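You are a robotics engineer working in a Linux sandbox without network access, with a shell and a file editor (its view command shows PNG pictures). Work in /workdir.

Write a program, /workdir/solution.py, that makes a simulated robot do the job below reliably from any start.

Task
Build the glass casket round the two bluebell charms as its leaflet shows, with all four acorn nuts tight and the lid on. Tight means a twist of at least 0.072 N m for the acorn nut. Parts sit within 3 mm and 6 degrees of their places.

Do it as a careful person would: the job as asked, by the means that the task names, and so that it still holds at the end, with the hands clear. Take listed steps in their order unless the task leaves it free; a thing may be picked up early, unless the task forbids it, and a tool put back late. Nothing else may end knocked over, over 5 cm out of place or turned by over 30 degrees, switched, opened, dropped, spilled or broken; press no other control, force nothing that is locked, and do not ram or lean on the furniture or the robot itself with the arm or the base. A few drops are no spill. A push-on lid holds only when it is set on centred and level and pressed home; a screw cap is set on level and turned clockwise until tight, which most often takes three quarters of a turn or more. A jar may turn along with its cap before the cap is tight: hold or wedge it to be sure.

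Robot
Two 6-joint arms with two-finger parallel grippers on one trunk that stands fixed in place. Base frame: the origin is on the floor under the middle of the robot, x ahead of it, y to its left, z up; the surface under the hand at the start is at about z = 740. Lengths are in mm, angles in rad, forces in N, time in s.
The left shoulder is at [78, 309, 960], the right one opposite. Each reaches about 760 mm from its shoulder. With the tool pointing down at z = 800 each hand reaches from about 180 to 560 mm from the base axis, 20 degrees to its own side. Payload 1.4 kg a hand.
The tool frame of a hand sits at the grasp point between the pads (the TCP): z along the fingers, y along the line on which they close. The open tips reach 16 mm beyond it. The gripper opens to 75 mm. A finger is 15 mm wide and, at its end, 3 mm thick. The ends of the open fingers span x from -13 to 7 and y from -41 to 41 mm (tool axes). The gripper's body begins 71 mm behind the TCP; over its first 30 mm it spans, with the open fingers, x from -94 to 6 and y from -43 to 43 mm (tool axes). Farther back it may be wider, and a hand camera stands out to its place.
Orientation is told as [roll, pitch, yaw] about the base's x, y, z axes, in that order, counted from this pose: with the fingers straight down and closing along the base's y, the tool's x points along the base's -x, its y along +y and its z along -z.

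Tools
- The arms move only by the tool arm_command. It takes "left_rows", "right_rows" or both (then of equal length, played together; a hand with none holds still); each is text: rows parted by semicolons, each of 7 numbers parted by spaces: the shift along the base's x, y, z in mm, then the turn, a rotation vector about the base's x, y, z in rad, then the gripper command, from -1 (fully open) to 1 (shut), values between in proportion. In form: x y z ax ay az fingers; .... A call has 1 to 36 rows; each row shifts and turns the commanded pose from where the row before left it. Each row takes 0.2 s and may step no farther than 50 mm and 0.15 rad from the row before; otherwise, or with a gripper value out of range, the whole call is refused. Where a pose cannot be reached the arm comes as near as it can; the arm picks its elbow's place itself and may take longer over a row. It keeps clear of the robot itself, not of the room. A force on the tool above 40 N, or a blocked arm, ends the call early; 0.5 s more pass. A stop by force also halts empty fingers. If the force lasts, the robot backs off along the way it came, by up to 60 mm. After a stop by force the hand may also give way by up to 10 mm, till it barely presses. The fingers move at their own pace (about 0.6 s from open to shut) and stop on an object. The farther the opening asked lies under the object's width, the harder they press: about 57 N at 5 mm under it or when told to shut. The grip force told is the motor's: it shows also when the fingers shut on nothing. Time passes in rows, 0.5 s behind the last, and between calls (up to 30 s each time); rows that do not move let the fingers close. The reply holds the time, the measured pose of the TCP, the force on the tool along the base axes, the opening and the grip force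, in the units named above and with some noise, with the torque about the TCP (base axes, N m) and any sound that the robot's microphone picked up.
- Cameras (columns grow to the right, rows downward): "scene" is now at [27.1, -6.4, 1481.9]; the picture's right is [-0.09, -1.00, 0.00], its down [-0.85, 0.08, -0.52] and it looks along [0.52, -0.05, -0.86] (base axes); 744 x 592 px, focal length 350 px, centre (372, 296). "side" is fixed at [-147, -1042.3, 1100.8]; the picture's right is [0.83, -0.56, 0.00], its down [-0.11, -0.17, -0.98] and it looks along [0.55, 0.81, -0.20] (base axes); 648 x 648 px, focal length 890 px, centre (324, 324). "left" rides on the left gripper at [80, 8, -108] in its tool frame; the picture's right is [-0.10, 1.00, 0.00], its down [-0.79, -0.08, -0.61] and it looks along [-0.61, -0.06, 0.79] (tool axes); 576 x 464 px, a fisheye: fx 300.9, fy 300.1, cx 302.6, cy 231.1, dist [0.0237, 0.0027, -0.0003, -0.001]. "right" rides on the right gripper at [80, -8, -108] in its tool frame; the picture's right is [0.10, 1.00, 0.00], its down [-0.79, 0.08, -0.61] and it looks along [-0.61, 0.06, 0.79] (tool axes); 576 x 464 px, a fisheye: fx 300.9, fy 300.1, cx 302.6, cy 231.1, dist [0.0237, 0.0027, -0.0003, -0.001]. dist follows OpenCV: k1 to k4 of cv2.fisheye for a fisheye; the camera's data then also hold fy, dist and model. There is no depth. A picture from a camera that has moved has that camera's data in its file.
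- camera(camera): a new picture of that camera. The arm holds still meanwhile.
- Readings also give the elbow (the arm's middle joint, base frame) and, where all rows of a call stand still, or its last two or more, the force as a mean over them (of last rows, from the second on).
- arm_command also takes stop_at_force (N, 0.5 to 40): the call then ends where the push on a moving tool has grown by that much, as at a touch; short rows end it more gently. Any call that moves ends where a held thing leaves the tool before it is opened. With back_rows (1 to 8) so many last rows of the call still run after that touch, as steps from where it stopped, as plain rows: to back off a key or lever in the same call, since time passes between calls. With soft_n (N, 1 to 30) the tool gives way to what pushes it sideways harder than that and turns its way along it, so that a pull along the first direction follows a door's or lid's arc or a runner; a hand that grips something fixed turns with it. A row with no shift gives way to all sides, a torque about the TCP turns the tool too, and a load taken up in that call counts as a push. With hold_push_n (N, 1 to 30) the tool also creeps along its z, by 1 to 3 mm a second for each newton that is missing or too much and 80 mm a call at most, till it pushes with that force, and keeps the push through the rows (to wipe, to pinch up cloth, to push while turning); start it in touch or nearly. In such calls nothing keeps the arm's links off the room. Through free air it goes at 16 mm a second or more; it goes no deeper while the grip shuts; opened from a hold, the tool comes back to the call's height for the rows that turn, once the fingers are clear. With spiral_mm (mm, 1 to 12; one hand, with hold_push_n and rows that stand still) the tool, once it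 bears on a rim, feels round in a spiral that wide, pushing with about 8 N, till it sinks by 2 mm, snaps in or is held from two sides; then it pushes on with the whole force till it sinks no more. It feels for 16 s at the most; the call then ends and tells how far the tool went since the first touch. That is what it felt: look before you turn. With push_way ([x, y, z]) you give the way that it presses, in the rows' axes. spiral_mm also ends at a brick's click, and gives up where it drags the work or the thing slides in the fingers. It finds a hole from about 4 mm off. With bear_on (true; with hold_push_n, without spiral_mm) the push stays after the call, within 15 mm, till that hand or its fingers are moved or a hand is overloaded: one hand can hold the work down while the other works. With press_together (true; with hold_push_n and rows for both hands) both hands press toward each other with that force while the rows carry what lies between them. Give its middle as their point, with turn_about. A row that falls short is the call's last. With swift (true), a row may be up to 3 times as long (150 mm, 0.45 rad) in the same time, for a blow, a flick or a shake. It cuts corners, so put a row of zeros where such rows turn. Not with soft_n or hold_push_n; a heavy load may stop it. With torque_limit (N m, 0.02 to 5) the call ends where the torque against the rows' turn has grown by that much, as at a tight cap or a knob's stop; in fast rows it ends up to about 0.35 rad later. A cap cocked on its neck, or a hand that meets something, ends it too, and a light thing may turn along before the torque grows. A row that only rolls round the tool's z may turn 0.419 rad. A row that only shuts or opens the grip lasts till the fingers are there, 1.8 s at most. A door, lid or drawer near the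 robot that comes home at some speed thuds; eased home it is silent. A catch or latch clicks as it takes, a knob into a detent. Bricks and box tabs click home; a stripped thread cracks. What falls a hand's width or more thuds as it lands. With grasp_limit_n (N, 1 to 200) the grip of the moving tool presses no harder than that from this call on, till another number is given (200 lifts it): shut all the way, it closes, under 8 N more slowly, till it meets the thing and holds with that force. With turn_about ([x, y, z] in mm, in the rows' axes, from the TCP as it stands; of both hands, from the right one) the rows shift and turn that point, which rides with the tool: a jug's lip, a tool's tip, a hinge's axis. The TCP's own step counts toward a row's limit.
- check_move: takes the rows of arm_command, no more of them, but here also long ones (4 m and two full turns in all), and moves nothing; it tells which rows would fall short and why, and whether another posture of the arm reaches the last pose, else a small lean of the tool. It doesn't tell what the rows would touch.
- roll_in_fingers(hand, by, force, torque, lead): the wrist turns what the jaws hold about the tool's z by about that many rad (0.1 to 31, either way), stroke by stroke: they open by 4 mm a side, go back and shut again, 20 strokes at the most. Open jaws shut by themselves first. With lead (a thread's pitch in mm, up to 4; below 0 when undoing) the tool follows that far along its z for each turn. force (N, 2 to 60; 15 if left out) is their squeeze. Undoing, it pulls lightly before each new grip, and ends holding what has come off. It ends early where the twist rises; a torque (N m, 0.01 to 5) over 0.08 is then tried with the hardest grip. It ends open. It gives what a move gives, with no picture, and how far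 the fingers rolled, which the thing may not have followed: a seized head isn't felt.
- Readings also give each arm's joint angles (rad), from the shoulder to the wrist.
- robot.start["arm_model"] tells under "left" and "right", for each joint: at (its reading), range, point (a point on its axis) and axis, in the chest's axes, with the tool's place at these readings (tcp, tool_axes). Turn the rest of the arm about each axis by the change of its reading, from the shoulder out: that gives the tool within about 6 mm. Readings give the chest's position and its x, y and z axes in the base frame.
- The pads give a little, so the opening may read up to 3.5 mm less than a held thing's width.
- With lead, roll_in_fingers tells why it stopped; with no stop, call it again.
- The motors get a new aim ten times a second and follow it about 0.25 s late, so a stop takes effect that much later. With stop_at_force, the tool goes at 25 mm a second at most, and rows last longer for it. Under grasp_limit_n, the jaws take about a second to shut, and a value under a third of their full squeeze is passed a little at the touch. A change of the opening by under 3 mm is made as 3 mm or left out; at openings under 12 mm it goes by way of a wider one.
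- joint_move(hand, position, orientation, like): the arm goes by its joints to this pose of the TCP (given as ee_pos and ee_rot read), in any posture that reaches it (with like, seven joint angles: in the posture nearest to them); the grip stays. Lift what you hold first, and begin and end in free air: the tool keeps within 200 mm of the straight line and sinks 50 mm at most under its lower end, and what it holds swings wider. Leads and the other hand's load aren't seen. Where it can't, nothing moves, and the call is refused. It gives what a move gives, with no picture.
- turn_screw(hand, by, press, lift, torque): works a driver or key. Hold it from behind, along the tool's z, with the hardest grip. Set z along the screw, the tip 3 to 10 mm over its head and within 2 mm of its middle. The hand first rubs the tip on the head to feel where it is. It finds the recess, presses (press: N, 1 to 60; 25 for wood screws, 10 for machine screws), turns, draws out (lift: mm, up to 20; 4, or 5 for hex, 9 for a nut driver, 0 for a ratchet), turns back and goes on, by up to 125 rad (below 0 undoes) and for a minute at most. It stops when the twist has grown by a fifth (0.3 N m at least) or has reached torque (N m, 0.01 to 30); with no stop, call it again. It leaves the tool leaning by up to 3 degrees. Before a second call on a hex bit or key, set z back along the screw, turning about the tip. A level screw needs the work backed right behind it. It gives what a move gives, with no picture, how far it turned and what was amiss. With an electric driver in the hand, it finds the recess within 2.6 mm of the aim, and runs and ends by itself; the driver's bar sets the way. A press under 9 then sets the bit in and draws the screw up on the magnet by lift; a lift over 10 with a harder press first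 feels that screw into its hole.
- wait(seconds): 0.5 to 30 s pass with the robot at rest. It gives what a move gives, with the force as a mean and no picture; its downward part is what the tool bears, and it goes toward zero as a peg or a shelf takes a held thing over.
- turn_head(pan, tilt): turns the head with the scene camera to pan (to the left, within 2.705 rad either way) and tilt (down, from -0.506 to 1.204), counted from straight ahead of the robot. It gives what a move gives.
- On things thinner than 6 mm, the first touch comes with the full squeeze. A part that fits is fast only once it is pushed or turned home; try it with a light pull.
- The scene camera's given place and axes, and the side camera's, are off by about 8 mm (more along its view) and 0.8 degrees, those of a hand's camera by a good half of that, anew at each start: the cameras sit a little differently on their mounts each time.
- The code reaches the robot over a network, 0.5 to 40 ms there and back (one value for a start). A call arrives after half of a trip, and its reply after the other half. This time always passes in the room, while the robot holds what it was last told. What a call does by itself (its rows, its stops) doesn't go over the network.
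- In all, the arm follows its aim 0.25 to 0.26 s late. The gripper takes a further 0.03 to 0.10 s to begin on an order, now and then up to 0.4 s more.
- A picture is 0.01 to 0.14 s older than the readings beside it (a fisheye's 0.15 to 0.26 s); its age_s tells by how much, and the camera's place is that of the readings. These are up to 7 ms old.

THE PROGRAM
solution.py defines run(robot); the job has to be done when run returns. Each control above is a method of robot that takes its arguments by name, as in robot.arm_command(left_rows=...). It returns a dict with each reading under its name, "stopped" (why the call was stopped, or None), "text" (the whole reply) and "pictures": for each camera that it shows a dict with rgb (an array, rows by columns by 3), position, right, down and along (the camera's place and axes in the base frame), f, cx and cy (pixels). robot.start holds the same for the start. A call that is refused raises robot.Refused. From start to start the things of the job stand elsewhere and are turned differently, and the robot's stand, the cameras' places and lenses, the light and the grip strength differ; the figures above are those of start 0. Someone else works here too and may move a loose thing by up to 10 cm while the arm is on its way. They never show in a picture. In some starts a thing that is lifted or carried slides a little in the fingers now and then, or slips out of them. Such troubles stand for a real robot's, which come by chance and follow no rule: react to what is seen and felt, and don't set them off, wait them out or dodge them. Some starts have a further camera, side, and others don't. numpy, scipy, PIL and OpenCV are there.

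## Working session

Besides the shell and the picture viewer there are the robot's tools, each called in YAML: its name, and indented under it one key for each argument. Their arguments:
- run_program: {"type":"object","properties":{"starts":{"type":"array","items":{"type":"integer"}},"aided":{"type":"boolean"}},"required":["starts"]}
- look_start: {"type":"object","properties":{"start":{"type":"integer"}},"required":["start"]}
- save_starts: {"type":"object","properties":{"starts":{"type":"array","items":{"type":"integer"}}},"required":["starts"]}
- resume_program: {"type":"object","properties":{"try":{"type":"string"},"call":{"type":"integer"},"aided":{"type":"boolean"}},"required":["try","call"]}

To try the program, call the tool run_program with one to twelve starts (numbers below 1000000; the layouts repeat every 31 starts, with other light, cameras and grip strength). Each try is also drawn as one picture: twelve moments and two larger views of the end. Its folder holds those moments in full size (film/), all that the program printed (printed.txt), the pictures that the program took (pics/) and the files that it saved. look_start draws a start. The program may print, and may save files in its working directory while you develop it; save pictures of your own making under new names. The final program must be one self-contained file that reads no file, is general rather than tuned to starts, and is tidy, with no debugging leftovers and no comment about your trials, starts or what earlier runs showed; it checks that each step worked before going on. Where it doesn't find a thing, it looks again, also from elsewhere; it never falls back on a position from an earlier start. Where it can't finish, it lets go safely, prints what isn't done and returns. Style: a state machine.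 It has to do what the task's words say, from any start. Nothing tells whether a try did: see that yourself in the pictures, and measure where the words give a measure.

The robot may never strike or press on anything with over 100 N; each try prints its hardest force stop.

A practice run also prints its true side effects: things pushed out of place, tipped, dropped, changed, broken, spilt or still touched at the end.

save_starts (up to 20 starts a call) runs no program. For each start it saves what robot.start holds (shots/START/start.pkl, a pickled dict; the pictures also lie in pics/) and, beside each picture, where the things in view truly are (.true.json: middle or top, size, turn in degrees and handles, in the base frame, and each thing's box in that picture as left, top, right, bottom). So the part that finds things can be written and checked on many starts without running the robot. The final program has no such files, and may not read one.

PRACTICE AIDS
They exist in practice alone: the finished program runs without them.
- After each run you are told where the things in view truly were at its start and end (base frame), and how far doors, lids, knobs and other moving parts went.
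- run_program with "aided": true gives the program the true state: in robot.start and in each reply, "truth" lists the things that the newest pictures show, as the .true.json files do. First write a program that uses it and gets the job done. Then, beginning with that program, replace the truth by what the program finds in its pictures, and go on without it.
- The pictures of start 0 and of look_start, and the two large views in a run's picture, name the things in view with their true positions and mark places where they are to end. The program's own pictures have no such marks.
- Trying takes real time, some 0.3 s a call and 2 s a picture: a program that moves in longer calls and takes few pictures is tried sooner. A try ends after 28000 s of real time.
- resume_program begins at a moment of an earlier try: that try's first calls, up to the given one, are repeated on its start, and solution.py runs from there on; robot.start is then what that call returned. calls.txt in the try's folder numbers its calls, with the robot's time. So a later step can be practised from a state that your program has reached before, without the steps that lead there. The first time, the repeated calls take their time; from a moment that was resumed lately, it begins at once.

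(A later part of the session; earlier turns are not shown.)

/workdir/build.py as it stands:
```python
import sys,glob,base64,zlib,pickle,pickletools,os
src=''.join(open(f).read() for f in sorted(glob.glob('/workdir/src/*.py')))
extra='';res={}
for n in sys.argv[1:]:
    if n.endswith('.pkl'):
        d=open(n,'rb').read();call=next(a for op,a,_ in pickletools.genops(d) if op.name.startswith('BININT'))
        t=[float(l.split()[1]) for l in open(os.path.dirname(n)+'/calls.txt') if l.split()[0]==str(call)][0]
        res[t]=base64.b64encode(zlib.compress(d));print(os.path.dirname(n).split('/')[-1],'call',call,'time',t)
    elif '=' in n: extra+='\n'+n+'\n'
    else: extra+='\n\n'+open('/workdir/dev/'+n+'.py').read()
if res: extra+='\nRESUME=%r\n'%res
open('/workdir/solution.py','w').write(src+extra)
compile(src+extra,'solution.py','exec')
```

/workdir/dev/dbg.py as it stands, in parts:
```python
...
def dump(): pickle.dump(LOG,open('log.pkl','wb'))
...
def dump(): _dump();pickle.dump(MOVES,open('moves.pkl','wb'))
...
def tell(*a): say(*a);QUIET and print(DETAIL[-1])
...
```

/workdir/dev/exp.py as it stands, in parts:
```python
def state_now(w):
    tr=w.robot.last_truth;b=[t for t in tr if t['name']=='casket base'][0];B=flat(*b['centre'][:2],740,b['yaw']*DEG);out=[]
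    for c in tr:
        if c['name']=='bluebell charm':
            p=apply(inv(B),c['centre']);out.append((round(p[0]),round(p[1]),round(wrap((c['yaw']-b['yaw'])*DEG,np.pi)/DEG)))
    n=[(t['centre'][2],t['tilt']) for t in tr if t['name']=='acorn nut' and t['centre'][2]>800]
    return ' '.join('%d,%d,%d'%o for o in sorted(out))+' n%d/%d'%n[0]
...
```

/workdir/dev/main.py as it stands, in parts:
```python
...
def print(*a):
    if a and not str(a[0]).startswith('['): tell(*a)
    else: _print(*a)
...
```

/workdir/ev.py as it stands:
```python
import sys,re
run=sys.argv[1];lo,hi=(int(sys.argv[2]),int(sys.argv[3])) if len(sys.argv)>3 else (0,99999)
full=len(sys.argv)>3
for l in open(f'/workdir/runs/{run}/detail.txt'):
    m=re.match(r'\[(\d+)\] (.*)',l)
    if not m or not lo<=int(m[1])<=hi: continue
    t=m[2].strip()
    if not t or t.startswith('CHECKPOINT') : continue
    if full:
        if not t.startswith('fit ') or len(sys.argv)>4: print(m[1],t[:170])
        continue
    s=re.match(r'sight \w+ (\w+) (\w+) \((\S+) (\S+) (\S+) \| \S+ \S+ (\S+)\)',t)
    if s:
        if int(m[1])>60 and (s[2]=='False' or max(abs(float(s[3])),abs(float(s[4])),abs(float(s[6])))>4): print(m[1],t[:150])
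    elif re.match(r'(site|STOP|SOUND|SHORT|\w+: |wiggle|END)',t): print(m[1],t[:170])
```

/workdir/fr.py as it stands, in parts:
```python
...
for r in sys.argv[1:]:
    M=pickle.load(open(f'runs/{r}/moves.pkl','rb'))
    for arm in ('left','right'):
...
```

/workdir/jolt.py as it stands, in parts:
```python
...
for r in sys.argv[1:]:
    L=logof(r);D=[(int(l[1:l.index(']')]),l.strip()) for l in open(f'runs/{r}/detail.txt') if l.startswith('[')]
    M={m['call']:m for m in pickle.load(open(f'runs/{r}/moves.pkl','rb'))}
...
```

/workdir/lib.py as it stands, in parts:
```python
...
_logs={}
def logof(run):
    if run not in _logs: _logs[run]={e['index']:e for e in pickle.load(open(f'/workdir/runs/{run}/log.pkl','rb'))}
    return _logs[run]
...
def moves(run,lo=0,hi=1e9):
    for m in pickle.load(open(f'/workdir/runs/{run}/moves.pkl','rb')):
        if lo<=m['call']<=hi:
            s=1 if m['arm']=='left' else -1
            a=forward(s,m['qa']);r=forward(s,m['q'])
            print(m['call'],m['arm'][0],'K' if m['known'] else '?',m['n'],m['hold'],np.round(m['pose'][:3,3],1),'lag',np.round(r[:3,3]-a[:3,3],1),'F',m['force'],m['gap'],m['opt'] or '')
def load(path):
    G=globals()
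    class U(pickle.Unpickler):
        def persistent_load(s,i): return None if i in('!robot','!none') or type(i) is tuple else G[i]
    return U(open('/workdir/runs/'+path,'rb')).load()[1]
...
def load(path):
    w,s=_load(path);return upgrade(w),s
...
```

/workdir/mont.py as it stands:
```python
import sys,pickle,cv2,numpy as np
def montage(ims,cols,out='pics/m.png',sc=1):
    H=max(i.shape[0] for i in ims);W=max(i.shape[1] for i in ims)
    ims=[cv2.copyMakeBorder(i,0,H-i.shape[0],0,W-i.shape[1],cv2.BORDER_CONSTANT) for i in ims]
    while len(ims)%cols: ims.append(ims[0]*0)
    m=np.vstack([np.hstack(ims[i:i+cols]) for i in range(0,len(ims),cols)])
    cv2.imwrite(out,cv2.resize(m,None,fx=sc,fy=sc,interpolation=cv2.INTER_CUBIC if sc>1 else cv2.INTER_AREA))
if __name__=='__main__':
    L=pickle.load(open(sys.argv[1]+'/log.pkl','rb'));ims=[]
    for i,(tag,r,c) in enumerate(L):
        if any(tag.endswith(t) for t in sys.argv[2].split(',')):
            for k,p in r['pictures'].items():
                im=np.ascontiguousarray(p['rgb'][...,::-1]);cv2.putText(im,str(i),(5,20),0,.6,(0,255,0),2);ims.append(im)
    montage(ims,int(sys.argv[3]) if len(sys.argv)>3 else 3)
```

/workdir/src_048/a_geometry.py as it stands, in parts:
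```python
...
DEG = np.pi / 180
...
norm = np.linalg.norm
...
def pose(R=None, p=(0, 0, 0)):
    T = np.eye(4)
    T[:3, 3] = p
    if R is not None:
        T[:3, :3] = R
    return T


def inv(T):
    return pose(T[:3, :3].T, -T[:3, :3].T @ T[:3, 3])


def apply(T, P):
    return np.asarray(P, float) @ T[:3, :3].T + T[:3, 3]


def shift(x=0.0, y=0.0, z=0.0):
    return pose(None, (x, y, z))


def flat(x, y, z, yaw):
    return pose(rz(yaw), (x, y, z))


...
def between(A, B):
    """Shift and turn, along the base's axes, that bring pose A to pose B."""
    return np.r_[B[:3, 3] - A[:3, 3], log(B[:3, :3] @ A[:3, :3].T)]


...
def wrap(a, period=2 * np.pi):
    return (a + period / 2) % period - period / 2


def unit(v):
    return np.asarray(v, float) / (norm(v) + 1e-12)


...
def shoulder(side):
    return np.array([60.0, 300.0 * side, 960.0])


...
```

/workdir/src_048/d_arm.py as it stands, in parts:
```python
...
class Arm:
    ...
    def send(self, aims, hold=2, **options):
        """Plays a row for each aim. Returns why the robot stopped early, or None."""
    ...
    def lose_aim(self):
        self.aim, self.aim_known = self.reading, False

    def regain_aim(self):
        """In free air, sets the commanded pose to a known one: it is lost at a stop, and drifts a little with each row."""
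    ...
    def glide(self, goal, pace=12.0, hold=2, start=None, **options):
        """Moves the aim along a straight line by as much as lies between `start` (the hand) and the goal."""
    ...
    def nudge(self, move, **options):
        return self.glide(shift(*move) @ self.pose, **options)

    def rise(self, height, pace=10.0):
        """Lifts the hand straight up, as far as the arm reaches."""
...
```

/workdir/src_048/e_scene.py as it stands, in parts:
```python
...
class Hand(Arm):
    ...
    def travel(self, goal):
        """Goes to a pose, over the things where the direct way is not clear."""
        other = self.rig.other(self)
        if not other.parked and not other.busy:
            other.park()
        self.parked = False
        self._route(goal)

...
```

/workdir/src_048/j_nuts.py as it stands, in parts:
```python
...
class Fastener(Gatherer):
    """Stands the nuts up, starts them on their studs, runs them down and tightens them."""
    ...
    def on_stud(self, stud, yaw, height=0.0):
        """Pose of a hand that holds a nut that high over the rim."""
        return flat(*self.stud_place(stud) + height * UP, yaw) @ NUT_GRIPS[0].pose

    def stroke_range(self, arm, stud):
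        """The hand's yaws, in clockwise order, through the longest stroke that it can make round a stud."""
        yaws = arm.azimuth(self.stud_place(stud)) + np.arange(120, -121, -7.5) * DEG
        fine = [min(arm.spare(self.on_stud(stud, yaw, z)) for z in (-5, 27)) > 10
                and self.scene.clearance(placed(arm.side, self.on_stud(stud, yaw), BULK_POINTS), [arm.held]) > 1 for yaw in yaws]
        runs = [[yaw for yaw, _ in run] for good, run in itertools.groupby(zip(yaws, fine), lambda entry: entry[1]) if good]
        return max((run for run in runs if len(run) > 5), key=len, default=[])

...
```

```bash
cd /workdir; export OMP_NUM_THREADS=1; python3 ev.py 048_start166 520 572; python3 ev.py 048_start166 876 908; python3 -c "
from lib import *
moves('048_start166',530,548); print(); moves('048_start166',880,906)"
```

```text
521 confirm nut 0.69 [0.5  0.04 0.28]
521 refit nut 0.89 (0.27 0.25 -0.00 | 0.00 -0.01 -0.00)
527 touch -0.54 (0.15 0.39 -0.54 | -0.08 0.06 0.34)
530 gripped nut 0.32 17 (-0.04 -0.04 -0.00 | 0.00 0.01 -0.00)
534 sight right base True (-0.28 0.70 0.21 | 0.00 0.00 0.17) None 18
534 miss [ -1.47   1.62 -19.02] [-0.27  0.24  0.77]
545 sight right base True (1.28 0.37 0.08 | 0.00 0.00 0.19) 18 18
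545 miss [ 1.21  0.6  -0.24] [ 0.06 -0.03  0.38]
555 sight right base True (-0.12 -0.30 -0.08 | 0.00 0.00 -0.05) 18 18
555 miss [-0.81 -1.22 -0.57] [-0.13  0.06  0.13]
562 sight right base True (0.47 -0.18 0.07 | 0.00 0.00 -0.17) 18 18
562 miss [ 0.24 -0.15 -0.56] [ 0.23 -0.05 -0.03]
569 on stud 4.23 (-0.15 0.00 4.23 | 0.03 -0.08 -0.02)
572 started [-0.34 -0.58  3.49] True
877 touch -0.74 (-0.06 -0.01 -0.74 | 0.02 0.32 0.16)
880 gripped nut 0.41 18 (0.29 -0.01 0.00 | -0.00 -0.01 -0.03)
884 sight left base True (-0.20 -1.41 0.42 | 0.00 0.00 0.18) 33 33
884 miss [ -1.8   -2.48 -18.86] [-0.04  0.48  0.29]
895 sight left base True (-1.13 1.71 0.30 | 0.00 0.00 -0.21) 33 33
895 miss [-2.18  2.7  -2.69] [ 0.27  0.28 -0.16]
899 sight left base True (0.36 0.33 -0.08 | 0.00 0.00 0.13) 33 33
899 miss [0.14 0.   0.16] [-0.1  -0.13  0.05]
904 on stud 3.76 (0.19 0.10 3.76 | 0.02 -0.02 -0.25)
907 started [-0.03 -0.06  3.69] True
531 r K 8 1 [ 380.  -238.8  787.4] lag [-1.  -0.2 -3.8] F [ 0.4  0.3 -0.8] 11.4 
533 r K 40 2 [409.5 -37.3 846.4] lag [ 0.8 -0.2  3.1] F [0.1 0.2 0.8] 11.4 
535 r K 7 1 [408.4 -34.7 828.8] lag [1.1 0.7 3.6] F [-0.1  0.3 -0.3] 11.4 
536 r K 1 1 [406.6 -35.8 825.9] lag [-0.4  0.5  2.2] F [ 0.  -2.   0.4] 11.4 
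537 r K 1 1 [407.5 -35.4 826.7] lag [-0.7  0.4  1.6] F [-1.  -1.1 -0.4] 11.4 
538 r K 1 1 [408.5 -35.  825.2] lag [-0.2  1.   0. ] F [-2.7 -1.8  0.2] 11.4 
539 r K 1 1 [408.4 -35.4 825.6] lag [ 0.4  0.8 -1.8] F [ 0.8  1.  -0.3] 11.4 
540 r K 1 1 [407.  -36.8 826.8] lag [-0.4 -0.7 -2.3] F [-0.4  0.3 -0.9] 11.4 
541 r K 1 1 [408.8 -35.5 827.9] lag [ 0.3 -0.5 -1.2] F [ 2.3  1.8 -0.6] 11.4 
542 r K 1 1 [408.5 -35.7 827.7] lag [ 0.5 -0.4 -1.4] F [0.7 1.4 0.3] 11.4 
543 r K 1 1 [408.4 -35.7 827.7] lag [ 0.8 -0.4 -1.4] F [0.6 1.5 0.9] 11.4 
544 r K 0 1 [408.4 -35.7 827.7] lag [ 0.8 -0.4 -1.4] F [ 1.1  0.8 -0.7] 11.4 
546 r K 1 1 [408.7 -35.6 827.7] lag [-0.  -1.  -1.4] F [-0.1  0.4 -1. ] 11.4 
547 r K 1 1 [409.9 -34.3 829. ] lag [ 0.3  0.  -0.2] F [-1.3 -0.8 -1.1] 11.4 
548 r K 1 1 [409.6 -34.7 828.6] lag [0.4 0.3 0.9] F [ 0.3  0.4 -1. ] 11.4 

881 l K 8 1 [392.7 156.5 785.8] lag [ 0.6  3.9 -5.3] F [ 0.   0.2 -1.7] 11.6 
883 l K 27 2 [410.9  80.6 846. ] lag [1.  0.4 3.3] F [0.1 0.1 0.8] 11.6 
885 l K 7 1 [410.1  79.  828. ] lag [1.9 1.1 3.2] F [0.6 0.5 0.2] 11.6 
886 l K 1 1 [409.7  79.2 826.6] lag [2.4 2.  2.7] F [ 0.2  0.3 -0.1] 11.6 
887 l K 1 1 [409.   77.6 825.2] lag [2.2 1.3 1.3] F [-0.5  0.7 -0.3] 11.6 
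888 l K 1 1 [407.9  78.8 823.8] lag [ 0.8  1.8 -2. ] F [ 0.7  0.9 -1.2] 11.6 
889 l K 1 1 [407.4  79.  823.7] lag [-0.9  2.7 -5.4] F [-1.1 -0.3 -2.3] 11.6 
890 l K 1 1 [407.2  79.3 824.5] lag [-2.5  4.6 -8. ] F [-0.9  0.7 -1.6] 11.6 
891 l K 1 1 [410.   75.8 830.1] lag [-1.3  2.4 -5. ] F [ 0.5 -0.5 -1.5] 11.6 
892 l K 1 1 [409.4  76.6 830.5] lag [-1.   0.6 -1.6] F [ 0.7 -0.7 -0.5] 11.6 
893 l K 1 1 [410.3  77.3 830. ] lag [ 0.  -0.6  1.3] F [ 0.3 -0.1 -0.5] 11.6 
894 l K 0 1 [410.3  77.3 830.1] lag [ 0.  -0.6  1.4] F [-0.7  0.4  0.9] 11.6 
896 l K 1 1 [407.6  79.5 827.3] lag [-0.5 -0.7  1.3] F [0.9 0.  0.5] 11.6 
897 l K 1 1 [408.4  80.2 827.4] lag [-0.4 -0.4  1.4] F [ 2.2 -3.   0.4] 11.6 
898 l K 0 1 [408.4  80.3 827.2] lag [-0.5 -0.4  1.2] F [-0.3 -0.7  0.4] 11.6 
900 l K 1 1 [409.   79.8 826. ] lag [ 0.1 -0.8  2.5] F [ 0.  -0.3  1. ] 11.6 
901 l K 1 1 [408.4  80.1 824.2] lag [ 0.1 -0.9  3.2] F [ 0.1 -0.6 -0.1] 11.6 
902 l K 1 1 [408.7  80.4 822.9] lag [ 0.2 -1.   4.4] F [-1.   0.1  0.8] 11.6 
903 l K 1 1 [408.7  80.2 822.7] lag [ 0.3 -0.9  6.7] F [-0.7  1.   3.3] 11.6 
904 l K 1 1 [408.7  80.4 822.7] lag [ 0.3 -0.7  9.2] F [ 0.7 -0.6  5.1] 11.6 
905 l K 31 2 [408.   79.3 822. ] lag [0.6 0.8 6.3] F [ 0.5 -0.8  3.1] 11.6 
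906 l K 0 1 [408.   79.3 822. ] lag [0.6 0.8 6.3] F [-0.6 -0.5  2.6] 11.6 
```

```bash
cd /workdir; export OMP_NUM_THREADS=1; cat > jolt2.py <<'EOF'
from lib import *
import lib,re
def charms(e):
    tr=e['truth'];b=[t for t in tr if t['name']=='casket base'];cs=[t for t in tr if t['name']=='bluebell charm']
    if not b: return None
    B=flat(*b[0]['centre'][:2],740,b[0]['yaw']*DEG);out=[]
    for c in cs:
        p=apply(inv(B),c['centre'])
        if abs(p[0])<50 and abs(p[1])<30 and p[2]<27.5: out.append((p[0],p[1],wrap((c['yaw']-b[0]['yaw'])*DEG,np.pi)/DEG))
    return (np.array(sorted(out)),B) if len(out)==2 else None
rows=[]
for r in sys.argv[1:]:
    L=logof(r);D=[(int(l[1:l.index(']')]),l.strip()) for l in open(f'runs/{r}/detail.txt') if l.startswith('[')]
    M={m['call']:m for m in pickle.load(open(f'runs/{r}/moves.pkl','rb'))}
    for k,(c,l) in enumerate(D):
        if 'on stud' in l:
            try:
                c0,miss=next((a,b) for a,b in D[k::-1] if ' miss [' in b);c1,st=next((a,b) for a,b in D[k:] if 'started' in b)
                A,B=charms(L[c0]),charms(L[c1])
            except Exception: continue
            if A is None or B is None: continue
            d=B[0]-A[0]
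            m0=np.array([float(x) for x in re.findall(r'-?\d+\.?\d*',miss.split('miss')[1])][:3])
            T0=L[c0]['tool'];path=np.array([M[i]['pose'][:3,3] for i in range(c0+1,c+1) if i in M])-T0[:3,3]-m0
            path[:,2]+=8.4
            i=np.argmax(path[:,2]<6) if (path[:,2]<6).any() else -1
            off=path[i,:2];sd=1 if M[c]['arm']=='left' else -1;rad=unit(T0[:2,3]-shoulder(sd)[:2])
            rows.append((abs(d[:,2]).max(),norm(d[:,:2],axis=1).max(),off@T0[:2,0],off@T0[:2,1],off@rad,off[1]*rad[0]-off[0]*rad[1],path[i,2],r[-3:],c))
    lib._logs.clear()
pickle.dump(rows,open('jolts.pkl','wb'))
for x in sorted(rows): print('jolt %.0f %.1f  toolx %.1f tooly %.1f  rad %.1f tan %.1f z %.1f %s %d'%x)
EOF
timeout 560 python3 jolt2.py $(ls runs | grep -E '^04[68]') 2>&1 | tail -90
```

```text
Traceback (most recent call last):
  File "/workdir/jolt2.py", line 13, in <module>
    L=logof(r);D=[(int(l[1:l.index(']')]),l.strip()) for l in open(f'runs/{r}/detail.txt') if l.startswith('[')]
  File "/workdir/lib.py", line 8, in logof
    if run not in _logs: _logs[run]={e['index']:e for e in pickle.load(open(f'/workdir/runs/{run}/log.pkl','rb'))}
                                                                       ~~~~^^^^^^^^^^^^^^^^^^^^^^^^^^^^^^^^^^^^^
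FileNotFoundError: [Errno 2] No such file or directory: '/workdir/runs/046_start125/log.pkl'
```

```bash
cd /workdir; export OMP_NUM_THREADS=1; ls runs/*/log.pkl | wc -l; df -h . | tail -1; timeout 560 python3 jolt2.py $(ls runs/04[2-8]*/log.pkl | cut -d/ -f2) 2>&1 | tail -90
```

```text
79
/dev/vda        252G  5.2G   76G   7% /
jolt 0 0.0  toolx -0.7 tooly 0.2  rad -0.4 tan 0.6 z 4.1 159 805
jolt 0 0.0  toolx -0.4 tooly 0.2  rad -0.3 tan 0.3 z 5.4 165 817
jolt 0 0.0  toolx -0.4 tooly -0.2  rad 0.0 tan 0.4 z 5.5 163 629
jolt 0 0.0  toolx -0.3 tooly -0.1  rad 0.0 tan 0.3 z 5.2 161 1125
jolt 0 0.0  toolx 0.1 tooly 0.1  rad -0.1 tan -0.2 z 3.6 185 737
jolt 0 1.0  toolx 0.2 tooly -0.8  rad 0.8 tan -0.0 z 3.7 159 1096
jolt 0 1.0  toolx 0.4 tooly -0.3  rad 0.4 tan -0.3 z 5.7 155 817
jolt 0 1.0  toolx -0.1 tooly 0.2  rad -0.2 tan 0.0 z 4.1 185 895
jolt 0 1.0  toolx -0.6 tooly 0.1  rad -0.2 tan 0.5 z 5.4 165 1112
jolt 0 1.0  toolx -0.6 tooly 0.6  rad -0.8 tan 0.3 z 5.7 165 1267
jolt 0 1.0  toolx 0.2 tooly -1.3  rad 1.3 tan 0.2 z 5.9 159 677
jolt 0 1.0  toolx 0.2 tooly 0.0  rad 0.0 tan -0.2 z 5.2 166 904
jolt 0 1.0  toolx -0.1 tooly 0.2  rad -0.2 tan 0.0 z 5.7 155 1090
jolt 0 1.0  toolx 0.7 tooly -0.2  rad 0.4 tan -0.6 z 5.5 159 952
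jolt 0 1.4  toolx -0.1 tooly 0.5  rad -0.5 tan -0.0 z 5.4 179 664
jolt 1 3.2  toolx -0.1 tooly -0.2  rad 0.1 tan 0.2 z 5.8 155 664
jolt 1 1.3  toolx 0.2 tooly 1.2  rad -1.1 tan -0.5 z 5.6 177 1081
jolt 1 1.4  toolx -0.1 tooly 0.3  rad -0.3 tan -0.0 z 5.0 166 1073
jolt 1 1.7  toolx 0.2 tooly 0.5  rad -0.4 tan -0.3 z 4.1 166 743
jolt 1 1.0  toolx -0.3 tooly 0.6  rad -0.6 tan 0.1 z 3.7 179 818
jolt 1 1.0  toolx -0.1 tooly -0.7  rad 0.6 tan 0.4 z 3.8 165 986
jolt 1 1.2  toolx -0.0 tooly -2.0  rad 1.9 tan 0.5 z 5.4 161 963
jolt 1 1.2  toolx -0.1 tooly -0.3  rad 0.3 tan 0.2 z 5.9 179 1139
jolt 1 1.4  toolx 0.5 tooly -1.1  rad 1.2 tan -0.0 z 5.6 177 879
jolt 1 1.0  toolx -0.1 tooly -0.2  rad 0.2 tan 0.2 z 5.1 164 743
jolt 1 1.0  toolx -0.1 tooly 0.3  rad -0.3 tan -0.0 z 5.7 164 877
jolt 1 0.0  toolx -0.1 tooly 0.4  rad -0.4 tan -0.1 z 3.6 185 1066
jolt 1 0.5  toolx 0.2 tooly -0.2  rad 0.2 tan -0.1 z 5.5 163 792
jolt 1 1.0  toolx -0.2 tooly 0.2  rad -0.3 tan 0.1 z 4.5 166 569
jolt 1 1.0  toolx -0.1 tooly -0.2  rad 0.2 tan 0.2 z 5.5 155 957
jolt 1 1.4  toolx 0.1 tooly 0.5  rad -0.5 tan -0.3 z 5.7 185 1198
jolt 2 1.9  toolx -0.5 tooly -0.0  rad -0.1 tan 0.5 z 3.6 163 900
jolt 2 0.0  toolx 0.2 tooly -0.3  rad 0.4 tan -0.1 z 5.0 161 828
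jolt 2 1.4  toolx 0.1 tooly 0.9  rad -0.9 tan -0.3 z 5.2 164 548
jolt 2 2.2  toolx -1.7 tooly 1.7  rad -2.2 tan 0.9 z 4.2 179 988
jolt 2 3.2  toolx -0.4 tooly -1.0  rad 0.8 tan 0.7 z 5.7 164 1036
jolt 2 3.2  toolx 0.7 tooly -2.7  rad 2.7 tan -0.0 z 6.0 164 706
jolt 3 2.7  toolx 0.1 tooly 0.4  rad -0.4 tan -0.2 z 5.0 157 696
jolt 3 1.4  toolx -0.2 tooly 1.6  rad -1.6 tan -0.2 z 5.9 163 1053
jolt 4 3.5  toolx -0.3 tooly 1.7  rad -1.8 tan -0.1 z 5.7 157 837
jolt 4 2.2  toolx 1.5 tooly 0.2  rad 0.4 tan -1.4 z 5.0 177 738
jolt 7 2.2  toolx -0.5 tooly 1.8  rad -1.8 tan 0.0 z 3.9 161 676
```

```bash
cd /workdir; export OMP_NUM_THREADS=1; cat > dev/exp.py <<'EOF'
def start_nut(self,arm,stud):
    yaws=self.stroke_range(arm,stud)[1:]
    spot=stud*np.array([.5,1.0])
    goal=self.on_stud(spot,yaws[0])
    arm.travel(shift(z=25)@goal)
    rad=unit(goal[:2,3]-shoulder(arm.side)[:2])
    def rt(d): return np.round([d[:2]@rad,d[1]*rad[0]-d[0]*rad[1],d[2]],2)
    for k in range(12):
        arm.rise(max(20-(arm.pose[2,3]-goal[2,3]),4),6);arm.regain_aim()
        arm.glide(shift(z=8)@goal,pace=6,hold=1)
        arm.glide(shift(z=5)@goal,pace=6,hold=1)
        p0=arm.pose;lag=rt(arm.reading[:3,3]-arm.aim[:3,3]);t0=self.reply['time']
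        if k%3<2:
            arm.send([],hold=1,hold_push_n=[1,3][k%3]);txt=self.reply['text']
            tell('push',rt(p0[:3,3]-goal[:3,3]),'lag',lag,'moved',rt(arm.pose[:3,3]-p0[:3,3]),np.round(between(p0,arm.pose)[3:]/DEG,1),arm.force,round(self.reply['time']-t0,1))
            if k==0: tell(txt)
            p1=arm.pose;arm.send([],hold=2);tell('   after',rt(arm.pose[:3,3]-p1[:3,3]),arm.force)
            arm.lose_aim()
        else:
            arm.nudge((0,0,-4),hold=1)
            tell('nudge',rt(p0[:3,3]-goal[:3,3]),'lag',lag,'moved',rt(arm.pose[:3,3]-p0[:3,3]),arm.force)
    raise SystemExit
Fastener.start_nut=start_nut
EOF
ls runs/048_start161/ck_06*; python3 build.py dbg runs/048_start161/ck_0606*.pkl QUIET=True MAXSET=0 exp main
```

```text
runs/048_start161/ck_0606_fit_nuts.pkl
runs/048_start161/ck_0681_fit_nuts.pkl
048_start161 call 606 time 1000.5
```

resume_program:
  try: "048_start161"
  call: 606
  aided: true

```text
start 161: the program ran to its end; ended at 1143 s after 102 calls; force stops 0; side effects: casket nut is still touched; picture: runs/051_start161/film.png
truly, at the start (base frame, mm): casket base middle [554.0, 144.0, 773.0], turned -174.0 degrees; velvet cushion middle [392.0, 207.0, 746.0], turned 50.0 degrees; bluebell charm middle [359.0, -230.0, 746.0], turned 4.0 degrees; bluebell charm middle [481.0, -31.0, 746.0], turned 15.0 degrees; long pane middle [554.0, 419.0, 771.0], turned -71.0 degrees; short pane middle [509.0, 403.0, 771.0], turned -71.0 degrees; long pane middle [463.0, 387.0, 771.0], turned -71.0 degrees; short pane middle [418.0, 371.0, 771.0], turned -71.0 degrees; casket rim middle [590.0, 8.0, 759.0], turned -90.0 degrees; casket lid middle [367.0, 2.0, 753.0], turned -29.0 degrees; acorn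 nut middle [417.0, 88.0, 747.0], turned 129.0 degrees; acorn nut middle [347.0, 96.0, 747.0], turned 19.0 degrees; acorn nut middle [408.0, -176.0, 755.0], turned -4.0 degrees; acorn nut middle [726.0, -98.0, 747.0], turned -55.0 degrees; glass pearl middle [460.0, -345.0, 755.0], turned 0.0 degrees; pane board middle [486.0, 395.0, 750.0], turned -71.0 degrees
truly, at the end (base frame, mm): casket base middle [370.0, -10.0, 773.0], turned -90.0 degrees; velvet cushion middle [371.0, -10.0, 758.0], turned -90.0 degrees; bluebell charm middle [379.0, -37.0, 767.0], turned -90.0 degrees; bluebell charm middle [379.0, 15.0, 767.0], turned -89.0 degrees; long pane middle [333.0, -10.0, 775.0], turned 90.0 degrees; short pane middle [370.0, -68.0, 775.0], turned 0.0 degrees; long pane middle [408.0, -11.0, 775.0], turned -90.0 degrees; short pane middle [371.0, 47.0, 775.0], turned 0.0 degrees; casket rim middle [371.0, -11.0, 800.0], turned -90.0 degrees; casket lid middle [362.0, -346.0, 753.0], turned -90.0 degrees; acorn nut middle [417.0, 88.0, 747.0], turned 129.0 degrees; acorn nut middle [408.0, 18.0, 813.0], turned -111.0 degrees; acorn nut middle [408.0, -173.0, 754.0], turned 81.0 degrees; acorn nut middle [387.0, 134.0, 746.0], turned 43.0 degrees; rim board middle [591.0, 8.0, 748.0], turned -90.0 degrees; acorn board middle [510.0, -146.0, 744.0], turned -90.0 degrees
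[646] push [-0.49 -1.14  4.53] lag [ 0.11 -1.01  3.14] moved [-0.11  0.24 -1.76] [ 0.1  0.1 -0. ] [-1.7 -0.5 -0.1] 0.7
[646] time: 1069.1
left_ee_pos: [404.5, 6.2, 827.9]
left_ee_rot: [-0.075, 0.024, 1.222]
left_force: [-1.7, -0.5, -0.1]
left_wrist_torque: [0.02, -0.01, 0.01]
left_finger_gap: 12.0
left_grip_force: 30.2
left_joint angles: [0.611, 0.688, 0.0, 1.518, 0.855, 1.566, 1.834]
left_elbow: [213.9, 192.0, 1164.0]
right_ee_pos: [205.7, -498.9, 1001.2]
right_ee_rot: [0.016, 0.026, -0.982]
right_force: [0.5, -0.1, 0.6]
right_wrist_torque: [-0.02, 0.02, -0.02]
right_finger_gap: 34.4
right_grip_force: 0.0
right_joint angles: [-0.955, 0.096, 0.0, 1.646, 1.426, 1.553, 0.028]
right_elbow: [86.0, -337.0, 1223.0]
left joints allow a turn about the tool's z of: [4.014, -0.175]
chest position: [0.1, -0.1, 960.1]
chest axes: [[1.0, 0.0, 0.0], [0.0, 1.0, 0.0], [0.0, 0.0, 1.0]]
head pan, tilt: [-0.002, 0.949]
[647]    after [0. 0. 0.] [-0.5  0.5  0.8]
[652] push [-1.07 -1.17  3.7 ] lag [ 0.01 -0.85  2.63] moved [ 0.49  0.1  -1.44] [-0.  -0.1 -0. ] [-0.4 -0.1  0.8] 0.7
[653]    after [-0.12  0.03  0.  ] [-0.8  0.6  0.8]
[658] nudge [ 1.42 -0.    6.58] lag [ 1.14 -0.65  2.83] moved [-0.32  0.16 -4.47] [-0.6 -0.6  1.1]
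[662] push [-0.26 -0.    6.94] lag [-0.61 -0.27  1.39] moved [-0.03  0.32 -1.36] [0.2 0.  0.1] [-1.2 -0.4  0.4] 0.7
[663]    after [-0.06  0.    0.2 ] [-0.8  1.  -0.8]
[668] push [0.89 0.56 6.79] lag [ 0.99 -0.02  4.23] moved [-0.83 -0.24 -2.44] [ 0.1  0.2 -0. ] [-4.4  3.9 -0.1] 0.7
[669]    after [ 0.26 -0.01 -0.77] [-0.9  0.4 -0.2]
[674] nudge [-0.47  0.04  5.42] lag [-0.28 -0.62  2.23] moved [ 1.31  0.15 -2.89] [ 0.2 -0.1  0.7]
[678] push [0.27 0.27 6.11] lag [0.72 0.07 2.59] moved [-0.06  0.   -0.1 ] [-0.  0. -0.] [0.7 0.3 0.2] 0.8
[679]    after [ 0.   0.  -0.1] [ 0.3 -0.2 -0.4]
[685] push [-0.09 -0.03  4.64] lag [ 0.85 -0.44  2.93] moved [ 0.02 -0.05 -1.77] [ 0.   0.1 -0. ] [0.1 0.8 0.4] 0.7
[686]    after [-0.  -0.   0.1] [ 0.  -0.1  0.6]
[691] nudge [1.39 0.61 7.55] lag [ 0.37 -0.58  2.63] moved [ 0.01 -0.39 -2.82] [ 0.1 -0.3  0.2]
[695] push [0.36 0.03 7.27] lag [0.77 0.56 3.7 ] moved [-0.11 -0.04 -1.91] [ 0.  -0.   0.1] [ 3.3 -2.5  0.2] 0.7
[696]    after [-0.33  0.25 -0.37] [ 0.  -0.4 -0.1]
[701] push [-0.53  0.15  5.07] lag [0.93 0.46 3.43] moved [ 0.24  0.03 -1.74] [-0.  -0.1 -0.1] [-0.4 -1.   0.9] 0.7
[702]    after [0. 0. 0.] [0.  0.1 0.6]
[708] nudge [0.37 0.22 4.98] lag [ 0.85 -0.14  3.93] moved [ 0.64  0.01 -4.58] [ 0.3 -0.4  0.5]
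```

```bash
cd /workdir; ls runs/046_start125 | grep -v ck_ | head -20; ls runs/048_start166 | grep -v ck_; ls runs/*/log.pkl | cut -d/ -f2 | tail -40 | tr '\n' ' '
```

```text
calls.txt
detail.txt
film.png
moves.pkl
printed.txt
solution.py
truth0.pkl
calls.txt
detail.txt
film
film.png
log.pkl
moves.pkl
pics
printed.txt
solution.py
truth0.pkl
030_start41 030_start43 030_start46 030_start47 030_start48 030_start53 030_start56 030_start57 031_start6 031_start8 032_start0 033_start0 034_start8 035_start6 036_start64 036_start68 036_start69 037_start69 038_start69 040_start68 041_start62 045_start113 046_start146 046_start154 047_start148 048_start155 048_start157 048_start158 048_start159 048_start161 048_start163 048_start164 048_start165 048_start166 048_start177 048_start179 048_start185 049_start161 050_start161 051_start161 
```

```bash
cd /workdir; grep -h -E "on stud|started|pulled" runs/04[2568]*/detail.txt | awk '/on stud/{h=$4} /started/{print h, $0} /pulled/{print "   ",$0}' | sed 's/\[[0-9]*\] *started//' | python3 -c "
import sys,re,numpy as np
R=[]
for l in sys.stdin:
    if 'pulled' in l: R[-1].append(l.strip());continue
    v=[float(x) for x in re.findall(r'-?\d+\.?\d*',l)]
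    R.append([v[0],round(float(np.hypot(v[1],v[2])),1),v[3],'True' in l])
print(len(R))
for r in sorted(R,key=lambda r:-r[2])[:16]: print(r)
print()
for r in sorted(R,key=lambda r:-r[1])[:14]: print(r)
print()
for r in sorted(R,key=lambda r:r[0])[:8]: print(r)
"; sed -n 60,118p src/c_shapes.py
```

```text
    shape.rod((0, 0, 20), (0, 0, 24.5), 7, 5)
    return shape


def cushion_shape():
    shape = Shape()
    shape.rectangle(49, 29, 12, (18, 10))
    shape.rectangle(48.4, 28.4, 0.3, (18, 10))
    shape.box((-49, -29, 7), (49, 29, 12))
    shape.box((-48.4, -28.4, 0.3), (48.4, 28.4, 8))
    for sign in (1, -1):
        shape.circle((sign * RECESS, 0, 12), 18.4, 24)
    return shape


def disc_shape():
    shape = Convex(turned(((0, 16.4), (0.6, 17), (7.35, 17), (7.75, 16.6))))
    shape.circle((0, 0, 7.75), 14.7, 24)
    return shape


def nut_shape():
    shape = Convex(turned(NUT_PROFILE))
    shape.box((-6, -6, -1), (6, 6, 17))
    return shape


def add_bail(shape):
    """A charm's bail points along x."""
    shape.circle((BAIL[0], 0, BAIL[2]), 4.9, 12, 2.3)
    shape.rod((19, 0, BAIL[2]), (25, 0, BAIL[2]), 2, 4)
    shape.box((-12, -12, 0), (16.5, 12, 7.5))
    return shape


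def add_pane(shape, half, y=0.0, z=0.0, covered=0.0):
    top, frame = z + PANE_HEIGHT, 3.3
    for s in (1, -1):
        face = y + 1.5 * s
        shape.line((-half, face, top), (half, face, top), 12, 3)
        shape.line((-half, face, top - frame), (half, face, top - frame), 12, 4)
        for end in (half, -half, half - frame, frame - half):
            shape.line((end, face, z + covered), (end, face, top), 7, 4)
        shape.box((s * half, y - 1.5, z), (s * (half - frame), y + 1.5, top))
    shape.box((-half, y - 1.5, top - frame), (half, y + 1.5, top))


def rack_shape(halves=(34, 54, 34, 54)):
    shape = Shape()
    shape.rectangle(64.7, 94.6, BOARD, (16, 22))
    for k, half in enumerate(halves):
        y = (k - 1.5) * PANE_PITCH
        if half:
            add_pane(shape, half, y, BOARD, 2)
        for s in (1, -1):
            for side, z in ((2.27, 19.6), (7.9, 19.6), (7.9, BOARD)):
                shape.line((-28.5, y + s * side, z), (28.5, y + s * side, z), 8, 2)
            shape.box((-28.5, y + s * 2.27, BOARD), (28.5, y + s * 7.9, 19.6))
    return shapeTraceback (most recent call last):
  File "<string>", line 5, in <module>
    if 'pulled' in l: R[-1].append(l.strip());continue
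                      ~^^^^
IndexError: list index out of range
```

```bash
cd /workdir; python3 - <<'EOF'
import glob,re,numpy as np
R=[]
for f in sorted(glob.glob('runs/04[2-8]*/detail.txt')):
    for l in open(f):
        t=l.split(']',1)[-1]
        v=[float(x) for x in re.findall(r'-?\d+\.?\d*',t)]
        if ' on stud' in l: h=v[0]
        elif ' started ' in l: R.append([f[5:17],h,round(float(np.hypot(v[0],v[1])),1),v[2],'True' in l])
        elif ' pulled ' in l and R: R[-1].append(t.strip())
print(len(R))
for r in sorted(R,key=lambda r:-r[3])[:14]: print(r)
print()
for r in sorted(R,key=lambda r:-r[2])[:14]: print(r)
print()
for r in sorted(R,key=lambda r:r[1])[:8]: print(r)
EOF
sed -n 1,30p src/c_shapes.py; cat src/f_small.py
```

```text
120
['042_start118', 7.32, 0.2, 6.53, False]
['048_start164', 4.26, 7.2, 5.5, False, 'pulled False (6.07 4.46 7.76 | 0.78 -1.18 -0.81) -5.41']
['048_start177', 5.18, 3.2, 4.95, True]
['042_start113', 3.66, 0.6, 4.6, False]
['042_start109', 4.56, 0.7, 4.42, False]
['046_start129', 3.99, 0.5, 4.4, True]
['046_start129', 3.31, 0.5, 4.24, True]
['042_start94/', 3.66, 0.8, 4.17, False]
['042_start103', 3.44, 0.3, 4.05, False]
['048_start161', 2.85, 0.8, 3.97, True]
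['042_start103', 3.44, 0.3, 3.93, False]
['048_start177', 3.35, 0.8, 3.91, True]
['046_start152', 5.02, 0.2, 3.88, True]
['042_start119', 2.78, 0.3, 3.84, False]

['048_start164', 4.26, 7.2, 5.5, False, 'pulled False (6.07 4.46 7.76 | 0.78 -1.18 -0.81) -5.41']
['048_start177', 5.18, 3.2, 4.95, True]
['042_start110', 4.1, 2.9, 3.06, False]
['042_start119', 4.68, 2.6, 3.0, False]
['048_start179', 3.5, 2.1, 0.94, True]
['046_start147', 3.9, 2.0, 2.84, True]
['048_start179', 3.06, 2.0, 0.85, True]
['042_start108', 3.51, 1.9, 2.86, False]
['046_start131', 3.93, 1.8, 3.22, True]
['046_start142', 2.69, 1.8, 3.7, True]
['046_start145', 3.32, 1.8, 3.7, True]
['042_start110', 3.26, 1.7, 1.72, False]
['042_start103', 3.7, 1.6, 2.02, False]
['046_start129', 3.49, 1.5, 3.14, True]

['042_start105', 2.0, 0.5, 3.38, False]
['042_start105', 2.15, 1.1, 2.69, False]
['048_start159', 2.33, 0.6, 2.75, True]
['042_start94/', 2.4, 0.7, 2.45, False]
['048_start164', 2.47, 0.4, 1.91, True]
['046_start138', 2.49, 1.1, 3.53, True]
['046_start131', 2.52, 0.5, 3.06, True]
['048_start185', 2.59, 1.2, 2.78, True]


# ---------------------------------------------------------------- the parts (origin: middle of the underside)

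CORNERS = np.array([(1, 1), (-1, 1), (-1, -1), (1, -1)])
STUDS = CORNERS * (57.0, 37.0)
FLOOR, POST_TOP, STUD_TOP = 11.6, 58.0, 67.0
BOARD, RIM_THICK, RIM_REST = 8.0, 4.0, 17.0
PANE_HEIGHT, PANE_PITCH = 45.5, 48.0
RECESS, RECESS_FLOOR, BAIL = 26.2, 10.0, np.array([30.3, 0, 4.5])
LEAFLET_LEAN = 0.6
NUT_PROFILE = ((0, 5.6), (0.6, 6.2), (7.8, 6.2), (10.2, 5.3), (12.5, 4.5), (14.8, 3.05), (17.1, 0.3))


def base_shape(upright_edges=(0, 1, 2, 5, 6, 7, 10, 11)):
    shape = Shape()
    shape.box((-64.75, -44.8, 7.8), (64.75, 44.8, FLOOR))
    for z in (7.8, FLOOR):
        shape.rectangle(64.75, 44.8, z, (20, 14))
    o, s, d = 6, 1.9, 2.6
    section = np.array([(o, o), (-o, o), (-o, s), (-d, s), (-d, -s), (-o, -s),
                        (-o, -o), (-s, -o), (-s, -d), (s, -d), (s, -o), (o, -o)])
    for sign, stud in zip(CORNERS, STUDS):
        outline = stud + section * sign
        shape.loop(outline, POST_TOP, (5, 2, 1, 1, 1, 2, 2, 1, 1, 1, 2, 5), 1.2)
        for i in upright_edges:
            shape.line([*outline[i], FLOOR], [*outline[i], POST_TOP], 9, 3)
        for a, b in (((-d, -d), (o, o)), ((-o, s), (o, o)), ((s, -o), (o, o)), ((-o, -o), (-s, -s))):
            shape.box([*(stud + sign * a), FLOOR], [*(stud + sign * b), POST_TOP])
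        shape.rod([*stud, POST_TOP + 2], [*stud, STUD_TOP - 2], 2, 4)


# ---------------------------------------------------------------- finding charms and nuts from close by

def span_of(view, place, mm):
    return int(mm * view.focal[0] / norm(place - view.pose[:3, 3])) + 2


def levels_at(scene, place, margin):
    """The heights at which a small thing may lie within that margin of a place, lowest first."""
    tops = [(TABLE, -np.inf)]
    for thing in scene.all(*PLATES):
        corner = thing.solids[0, 1] - (0, 0, 1.5 * (thing.kind == "cushion"))
        tops.append((thing.place[2] + corner[2], (abs(apply(inv(thing.pose), place)[:2]) - corner[:2]).max()))
    floor = max(top for top, outside in tops if outside < -margin)
    return sorted(top for top, outside in tops if outside < margin and top >= floor)


def bail_merit(view, T):
    """How well the picture shows a dark bail where a charm at pose T would have it."""
    points = edge_pixels(view, SHAPES["bail"], T)[0]
    if len(points) < 4:
        return 0.0
    core = np.c_[np.minimum(points[:, 0], BAIL[0]), 0 * points[:, 0], points[:, 2]]
    inside, outside = (view.sample(view.pixel(apply(T, core + (points - core) * k))[None])[0] for k in (0.45, 1.7))
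    darker = np.log((outside[:, 1:].sum(1) + 8) / (inside[:, 1:].sum(1) + 8))
    return np.clip(darker, -0.2, 0.45).sum() / 20


def fit_charm(scene, views, place, spread):
    """A charm lying near that place, level or leaning on something. The last view counts most."""
    views, levels = [view.lit(place) for view in views], levels_at(scene, place, spread + 6)
    view, disc = views[-1], SHAPES["disc"]
    guesses = [flat(*place[:2], z, 0) for z in levels]
    level = best(refine([view], disc, T, RESTING, 4) for T in slide(view, disc, guesses, span_of(view, place, spread), True))
    if level.pose is None:
        return level
    middle, leaning = apply(level.pose, (0, 0, 5)), []
    for a in np.arange(8) * np.pi / 4:
        start = pose(rot(rz(a)[:, 0] * 20 * DEG), view.on_level(view.pixel(middle), levels[0] + 11)) @ shift(z=-5)
        leaning.append(refine(views, disc, start, (20, 20, 1, 0.1, 0.1, 0.01), 6))
    leaning = best(fit for fit in leaning if 6 * DEG < slant(fit.pose) < 40 * DEG)
    rival = np.mean([refine([v], disc, level.pose, RESTING, 4).score for v in views])
    fit, free = (leaning, (20, 20, 0.2, 0.004, 0.004, 0.1)) if leaning.score > rival + 0.02 else (level, RESTING)
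    turns = [fit.pose @ pose(rz(a)) for a in np.arange(0, 360, 3) * DEG]
    merits = [np.mean([bail_merit(v, T) for v in views]) for T in turns]
    fit = refine([view], SHAPES["charm"], turns[np.argmax(merits)], free, 3)
    fit.bail = max(merits)
    return fit


def lying(place, yaw, level):
    """Pose of a nut that lies with its middle at that place and its dome toward yaw."""
    return pose(rz(yaw) @ ry(np.pi / 2), (*place[:2], level + 6.45)) @ shift(z=-NUT_MIDDLE)


NUT_MIDDLE = 7.0


def outline_match(view, T, span):
    """Slides a nut's outline over the brass in the picture. Gives the match and the shift in pixels."""
    outline = cv2.convexHull(view.pixel(apply(T, SHAPES["nut"].skin)).astype(np.float32))[:, 0]
    corner, size = np.floor(outline.min(0)) - 4, np.ptp(outline, axis=0).astype(int) + 10
    fine = np.zeros(4 * size[::-1], np.uint8)
    cv2.fillConvexPoly(fine, np.round(((outline - corner + 0.5) * 4 - 0.5) * 8).astype(np.int32), 255, shift=3)
    inside = cv2.resize(fine, size, interpolation=cv2.INTER_AREA).astype(np.float32) / 255
    around = cv2.dilate(inside, cv2.getStructuringElement(cv2.MORPH_ELLIPSE, (7, 7))) - inside
    grid = np.dstack(np.meshgrid(*(corner[i] - span + np.arange(size[i] + 2 * span) for i in (0, 1))))
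    yellow, shown = view.sample(grid)[..., 0], view.shows(grid)
    full = max(np.sort((yellow * shown).ravel())[-int(0.35 * inside.sum()) - 1], 34)
    brass = np.clip((yellow / full - 0.62) / 0.22, -1, 1) * shown
    match = cv2.matchTemplate(brass.astype(np.float32), inside - 0.7 * around, cv2.TM_CCORR) / (inside + 0.7 * around).sum()
    away = norm(np.indices(match.shape) - span, axis=0) / span
    y, x = np.unravel_index((match - 0.1 * away ** 2 - (away > 1)).argmax(), match.shape)
    return match[y, x], np.array([x, y]) - span


def hole_merit(view, T):
    """Where the flat end of a nut at pose T faces the camera: whether its dark hole is there."""
    shown = np.clip((unit(T[:3, 3] - view.pose[:3, 3]) @ T[:3, 2] - 0.1) / 0.3, 0, 1)
    spots = [(x, y, 0.8) for x in (-1, 0, 1) for y in (-1, 0, 1)] + list(SHAPES["nut"].skin[40:160:4] * (0.6, 0.6, 1))
    light = view.sample(view.pixel(apply(T, spots))[None])[0].sum(1)
    return shown * np.clip((0.55 - np.sort(light[:9])[2] / (np.percentile(light[9:], 75) + 1)) / 0.2, -1, 1)


def stands(thing):
    return thing.kind == "nut" and slant(thing.pose) < 0.5


def fit_nut(scene, views, place, spread, upright):
    """A nut near that place, in a few views; the last one gives the pose. `upright` tells what to expect."""
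    brass, fits = [view.brass() for view in views], []
    for level in levels_at(scene, place, spread + 6):
        for T in [flat(*place[:2], level, 0)] + [lying(place, yaw, level) for yaw in np.arange(16) * np.pi / 8]:
            middle, poses, score = apply(T, (0, 0, NUT_MIDDLE)), [], 0
            for view, yellow in zip(views, brass):
                match, move = outline_match(yellow, T, span_of(view, middle, spread))
                poses.append(shift(*(view.on_level(view.pixel(middle) + move, middle[2]) - middle)) @ T)
                score += (match + 0.1 * hole_merit(view, poses[-1])) / len(views)
            borne = level == levels_at(scene, apply(poses[-1], (0, 0, NUT_MIDDLE)), 3)[-1]
            fits.append((score - 0.15 * (not borne), poses))
    finer = []
    for score, poses in sorted(fits, key=lambda fit: -fit[0] - (upright and slant(fit[1][0]) < 0.5))[:6]:
        free = (20, 20, 0.02, 0.002, 0.002, 0.002 if slant(poses[0]) < 0.5 else 0.12)
        parts = [refine([view], SHAPES["nut"], T, free, 3) for view, T in zip(brass, poses)]
        score += np.mean([part.score + 0.1 * hole_merit(view, part.pose) for view, part in zip(views, parts)])
        apart = between(parts[0].pose @ shift(z=NUT_MIDDLE), parts[-1].pose @ shift(z=NUT_MIDDLE))
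        score -= 0.04 * max(norm(apart[:3]) - 1.5, 0) + 0.3 * max(abs(apart[5]) - 0.1, 0)
        finer.append(Fit(parts[-1].pose, score - 0.1 * ((slant(poses[0]) < 0.5) != upright)))
    return best(finer)
```

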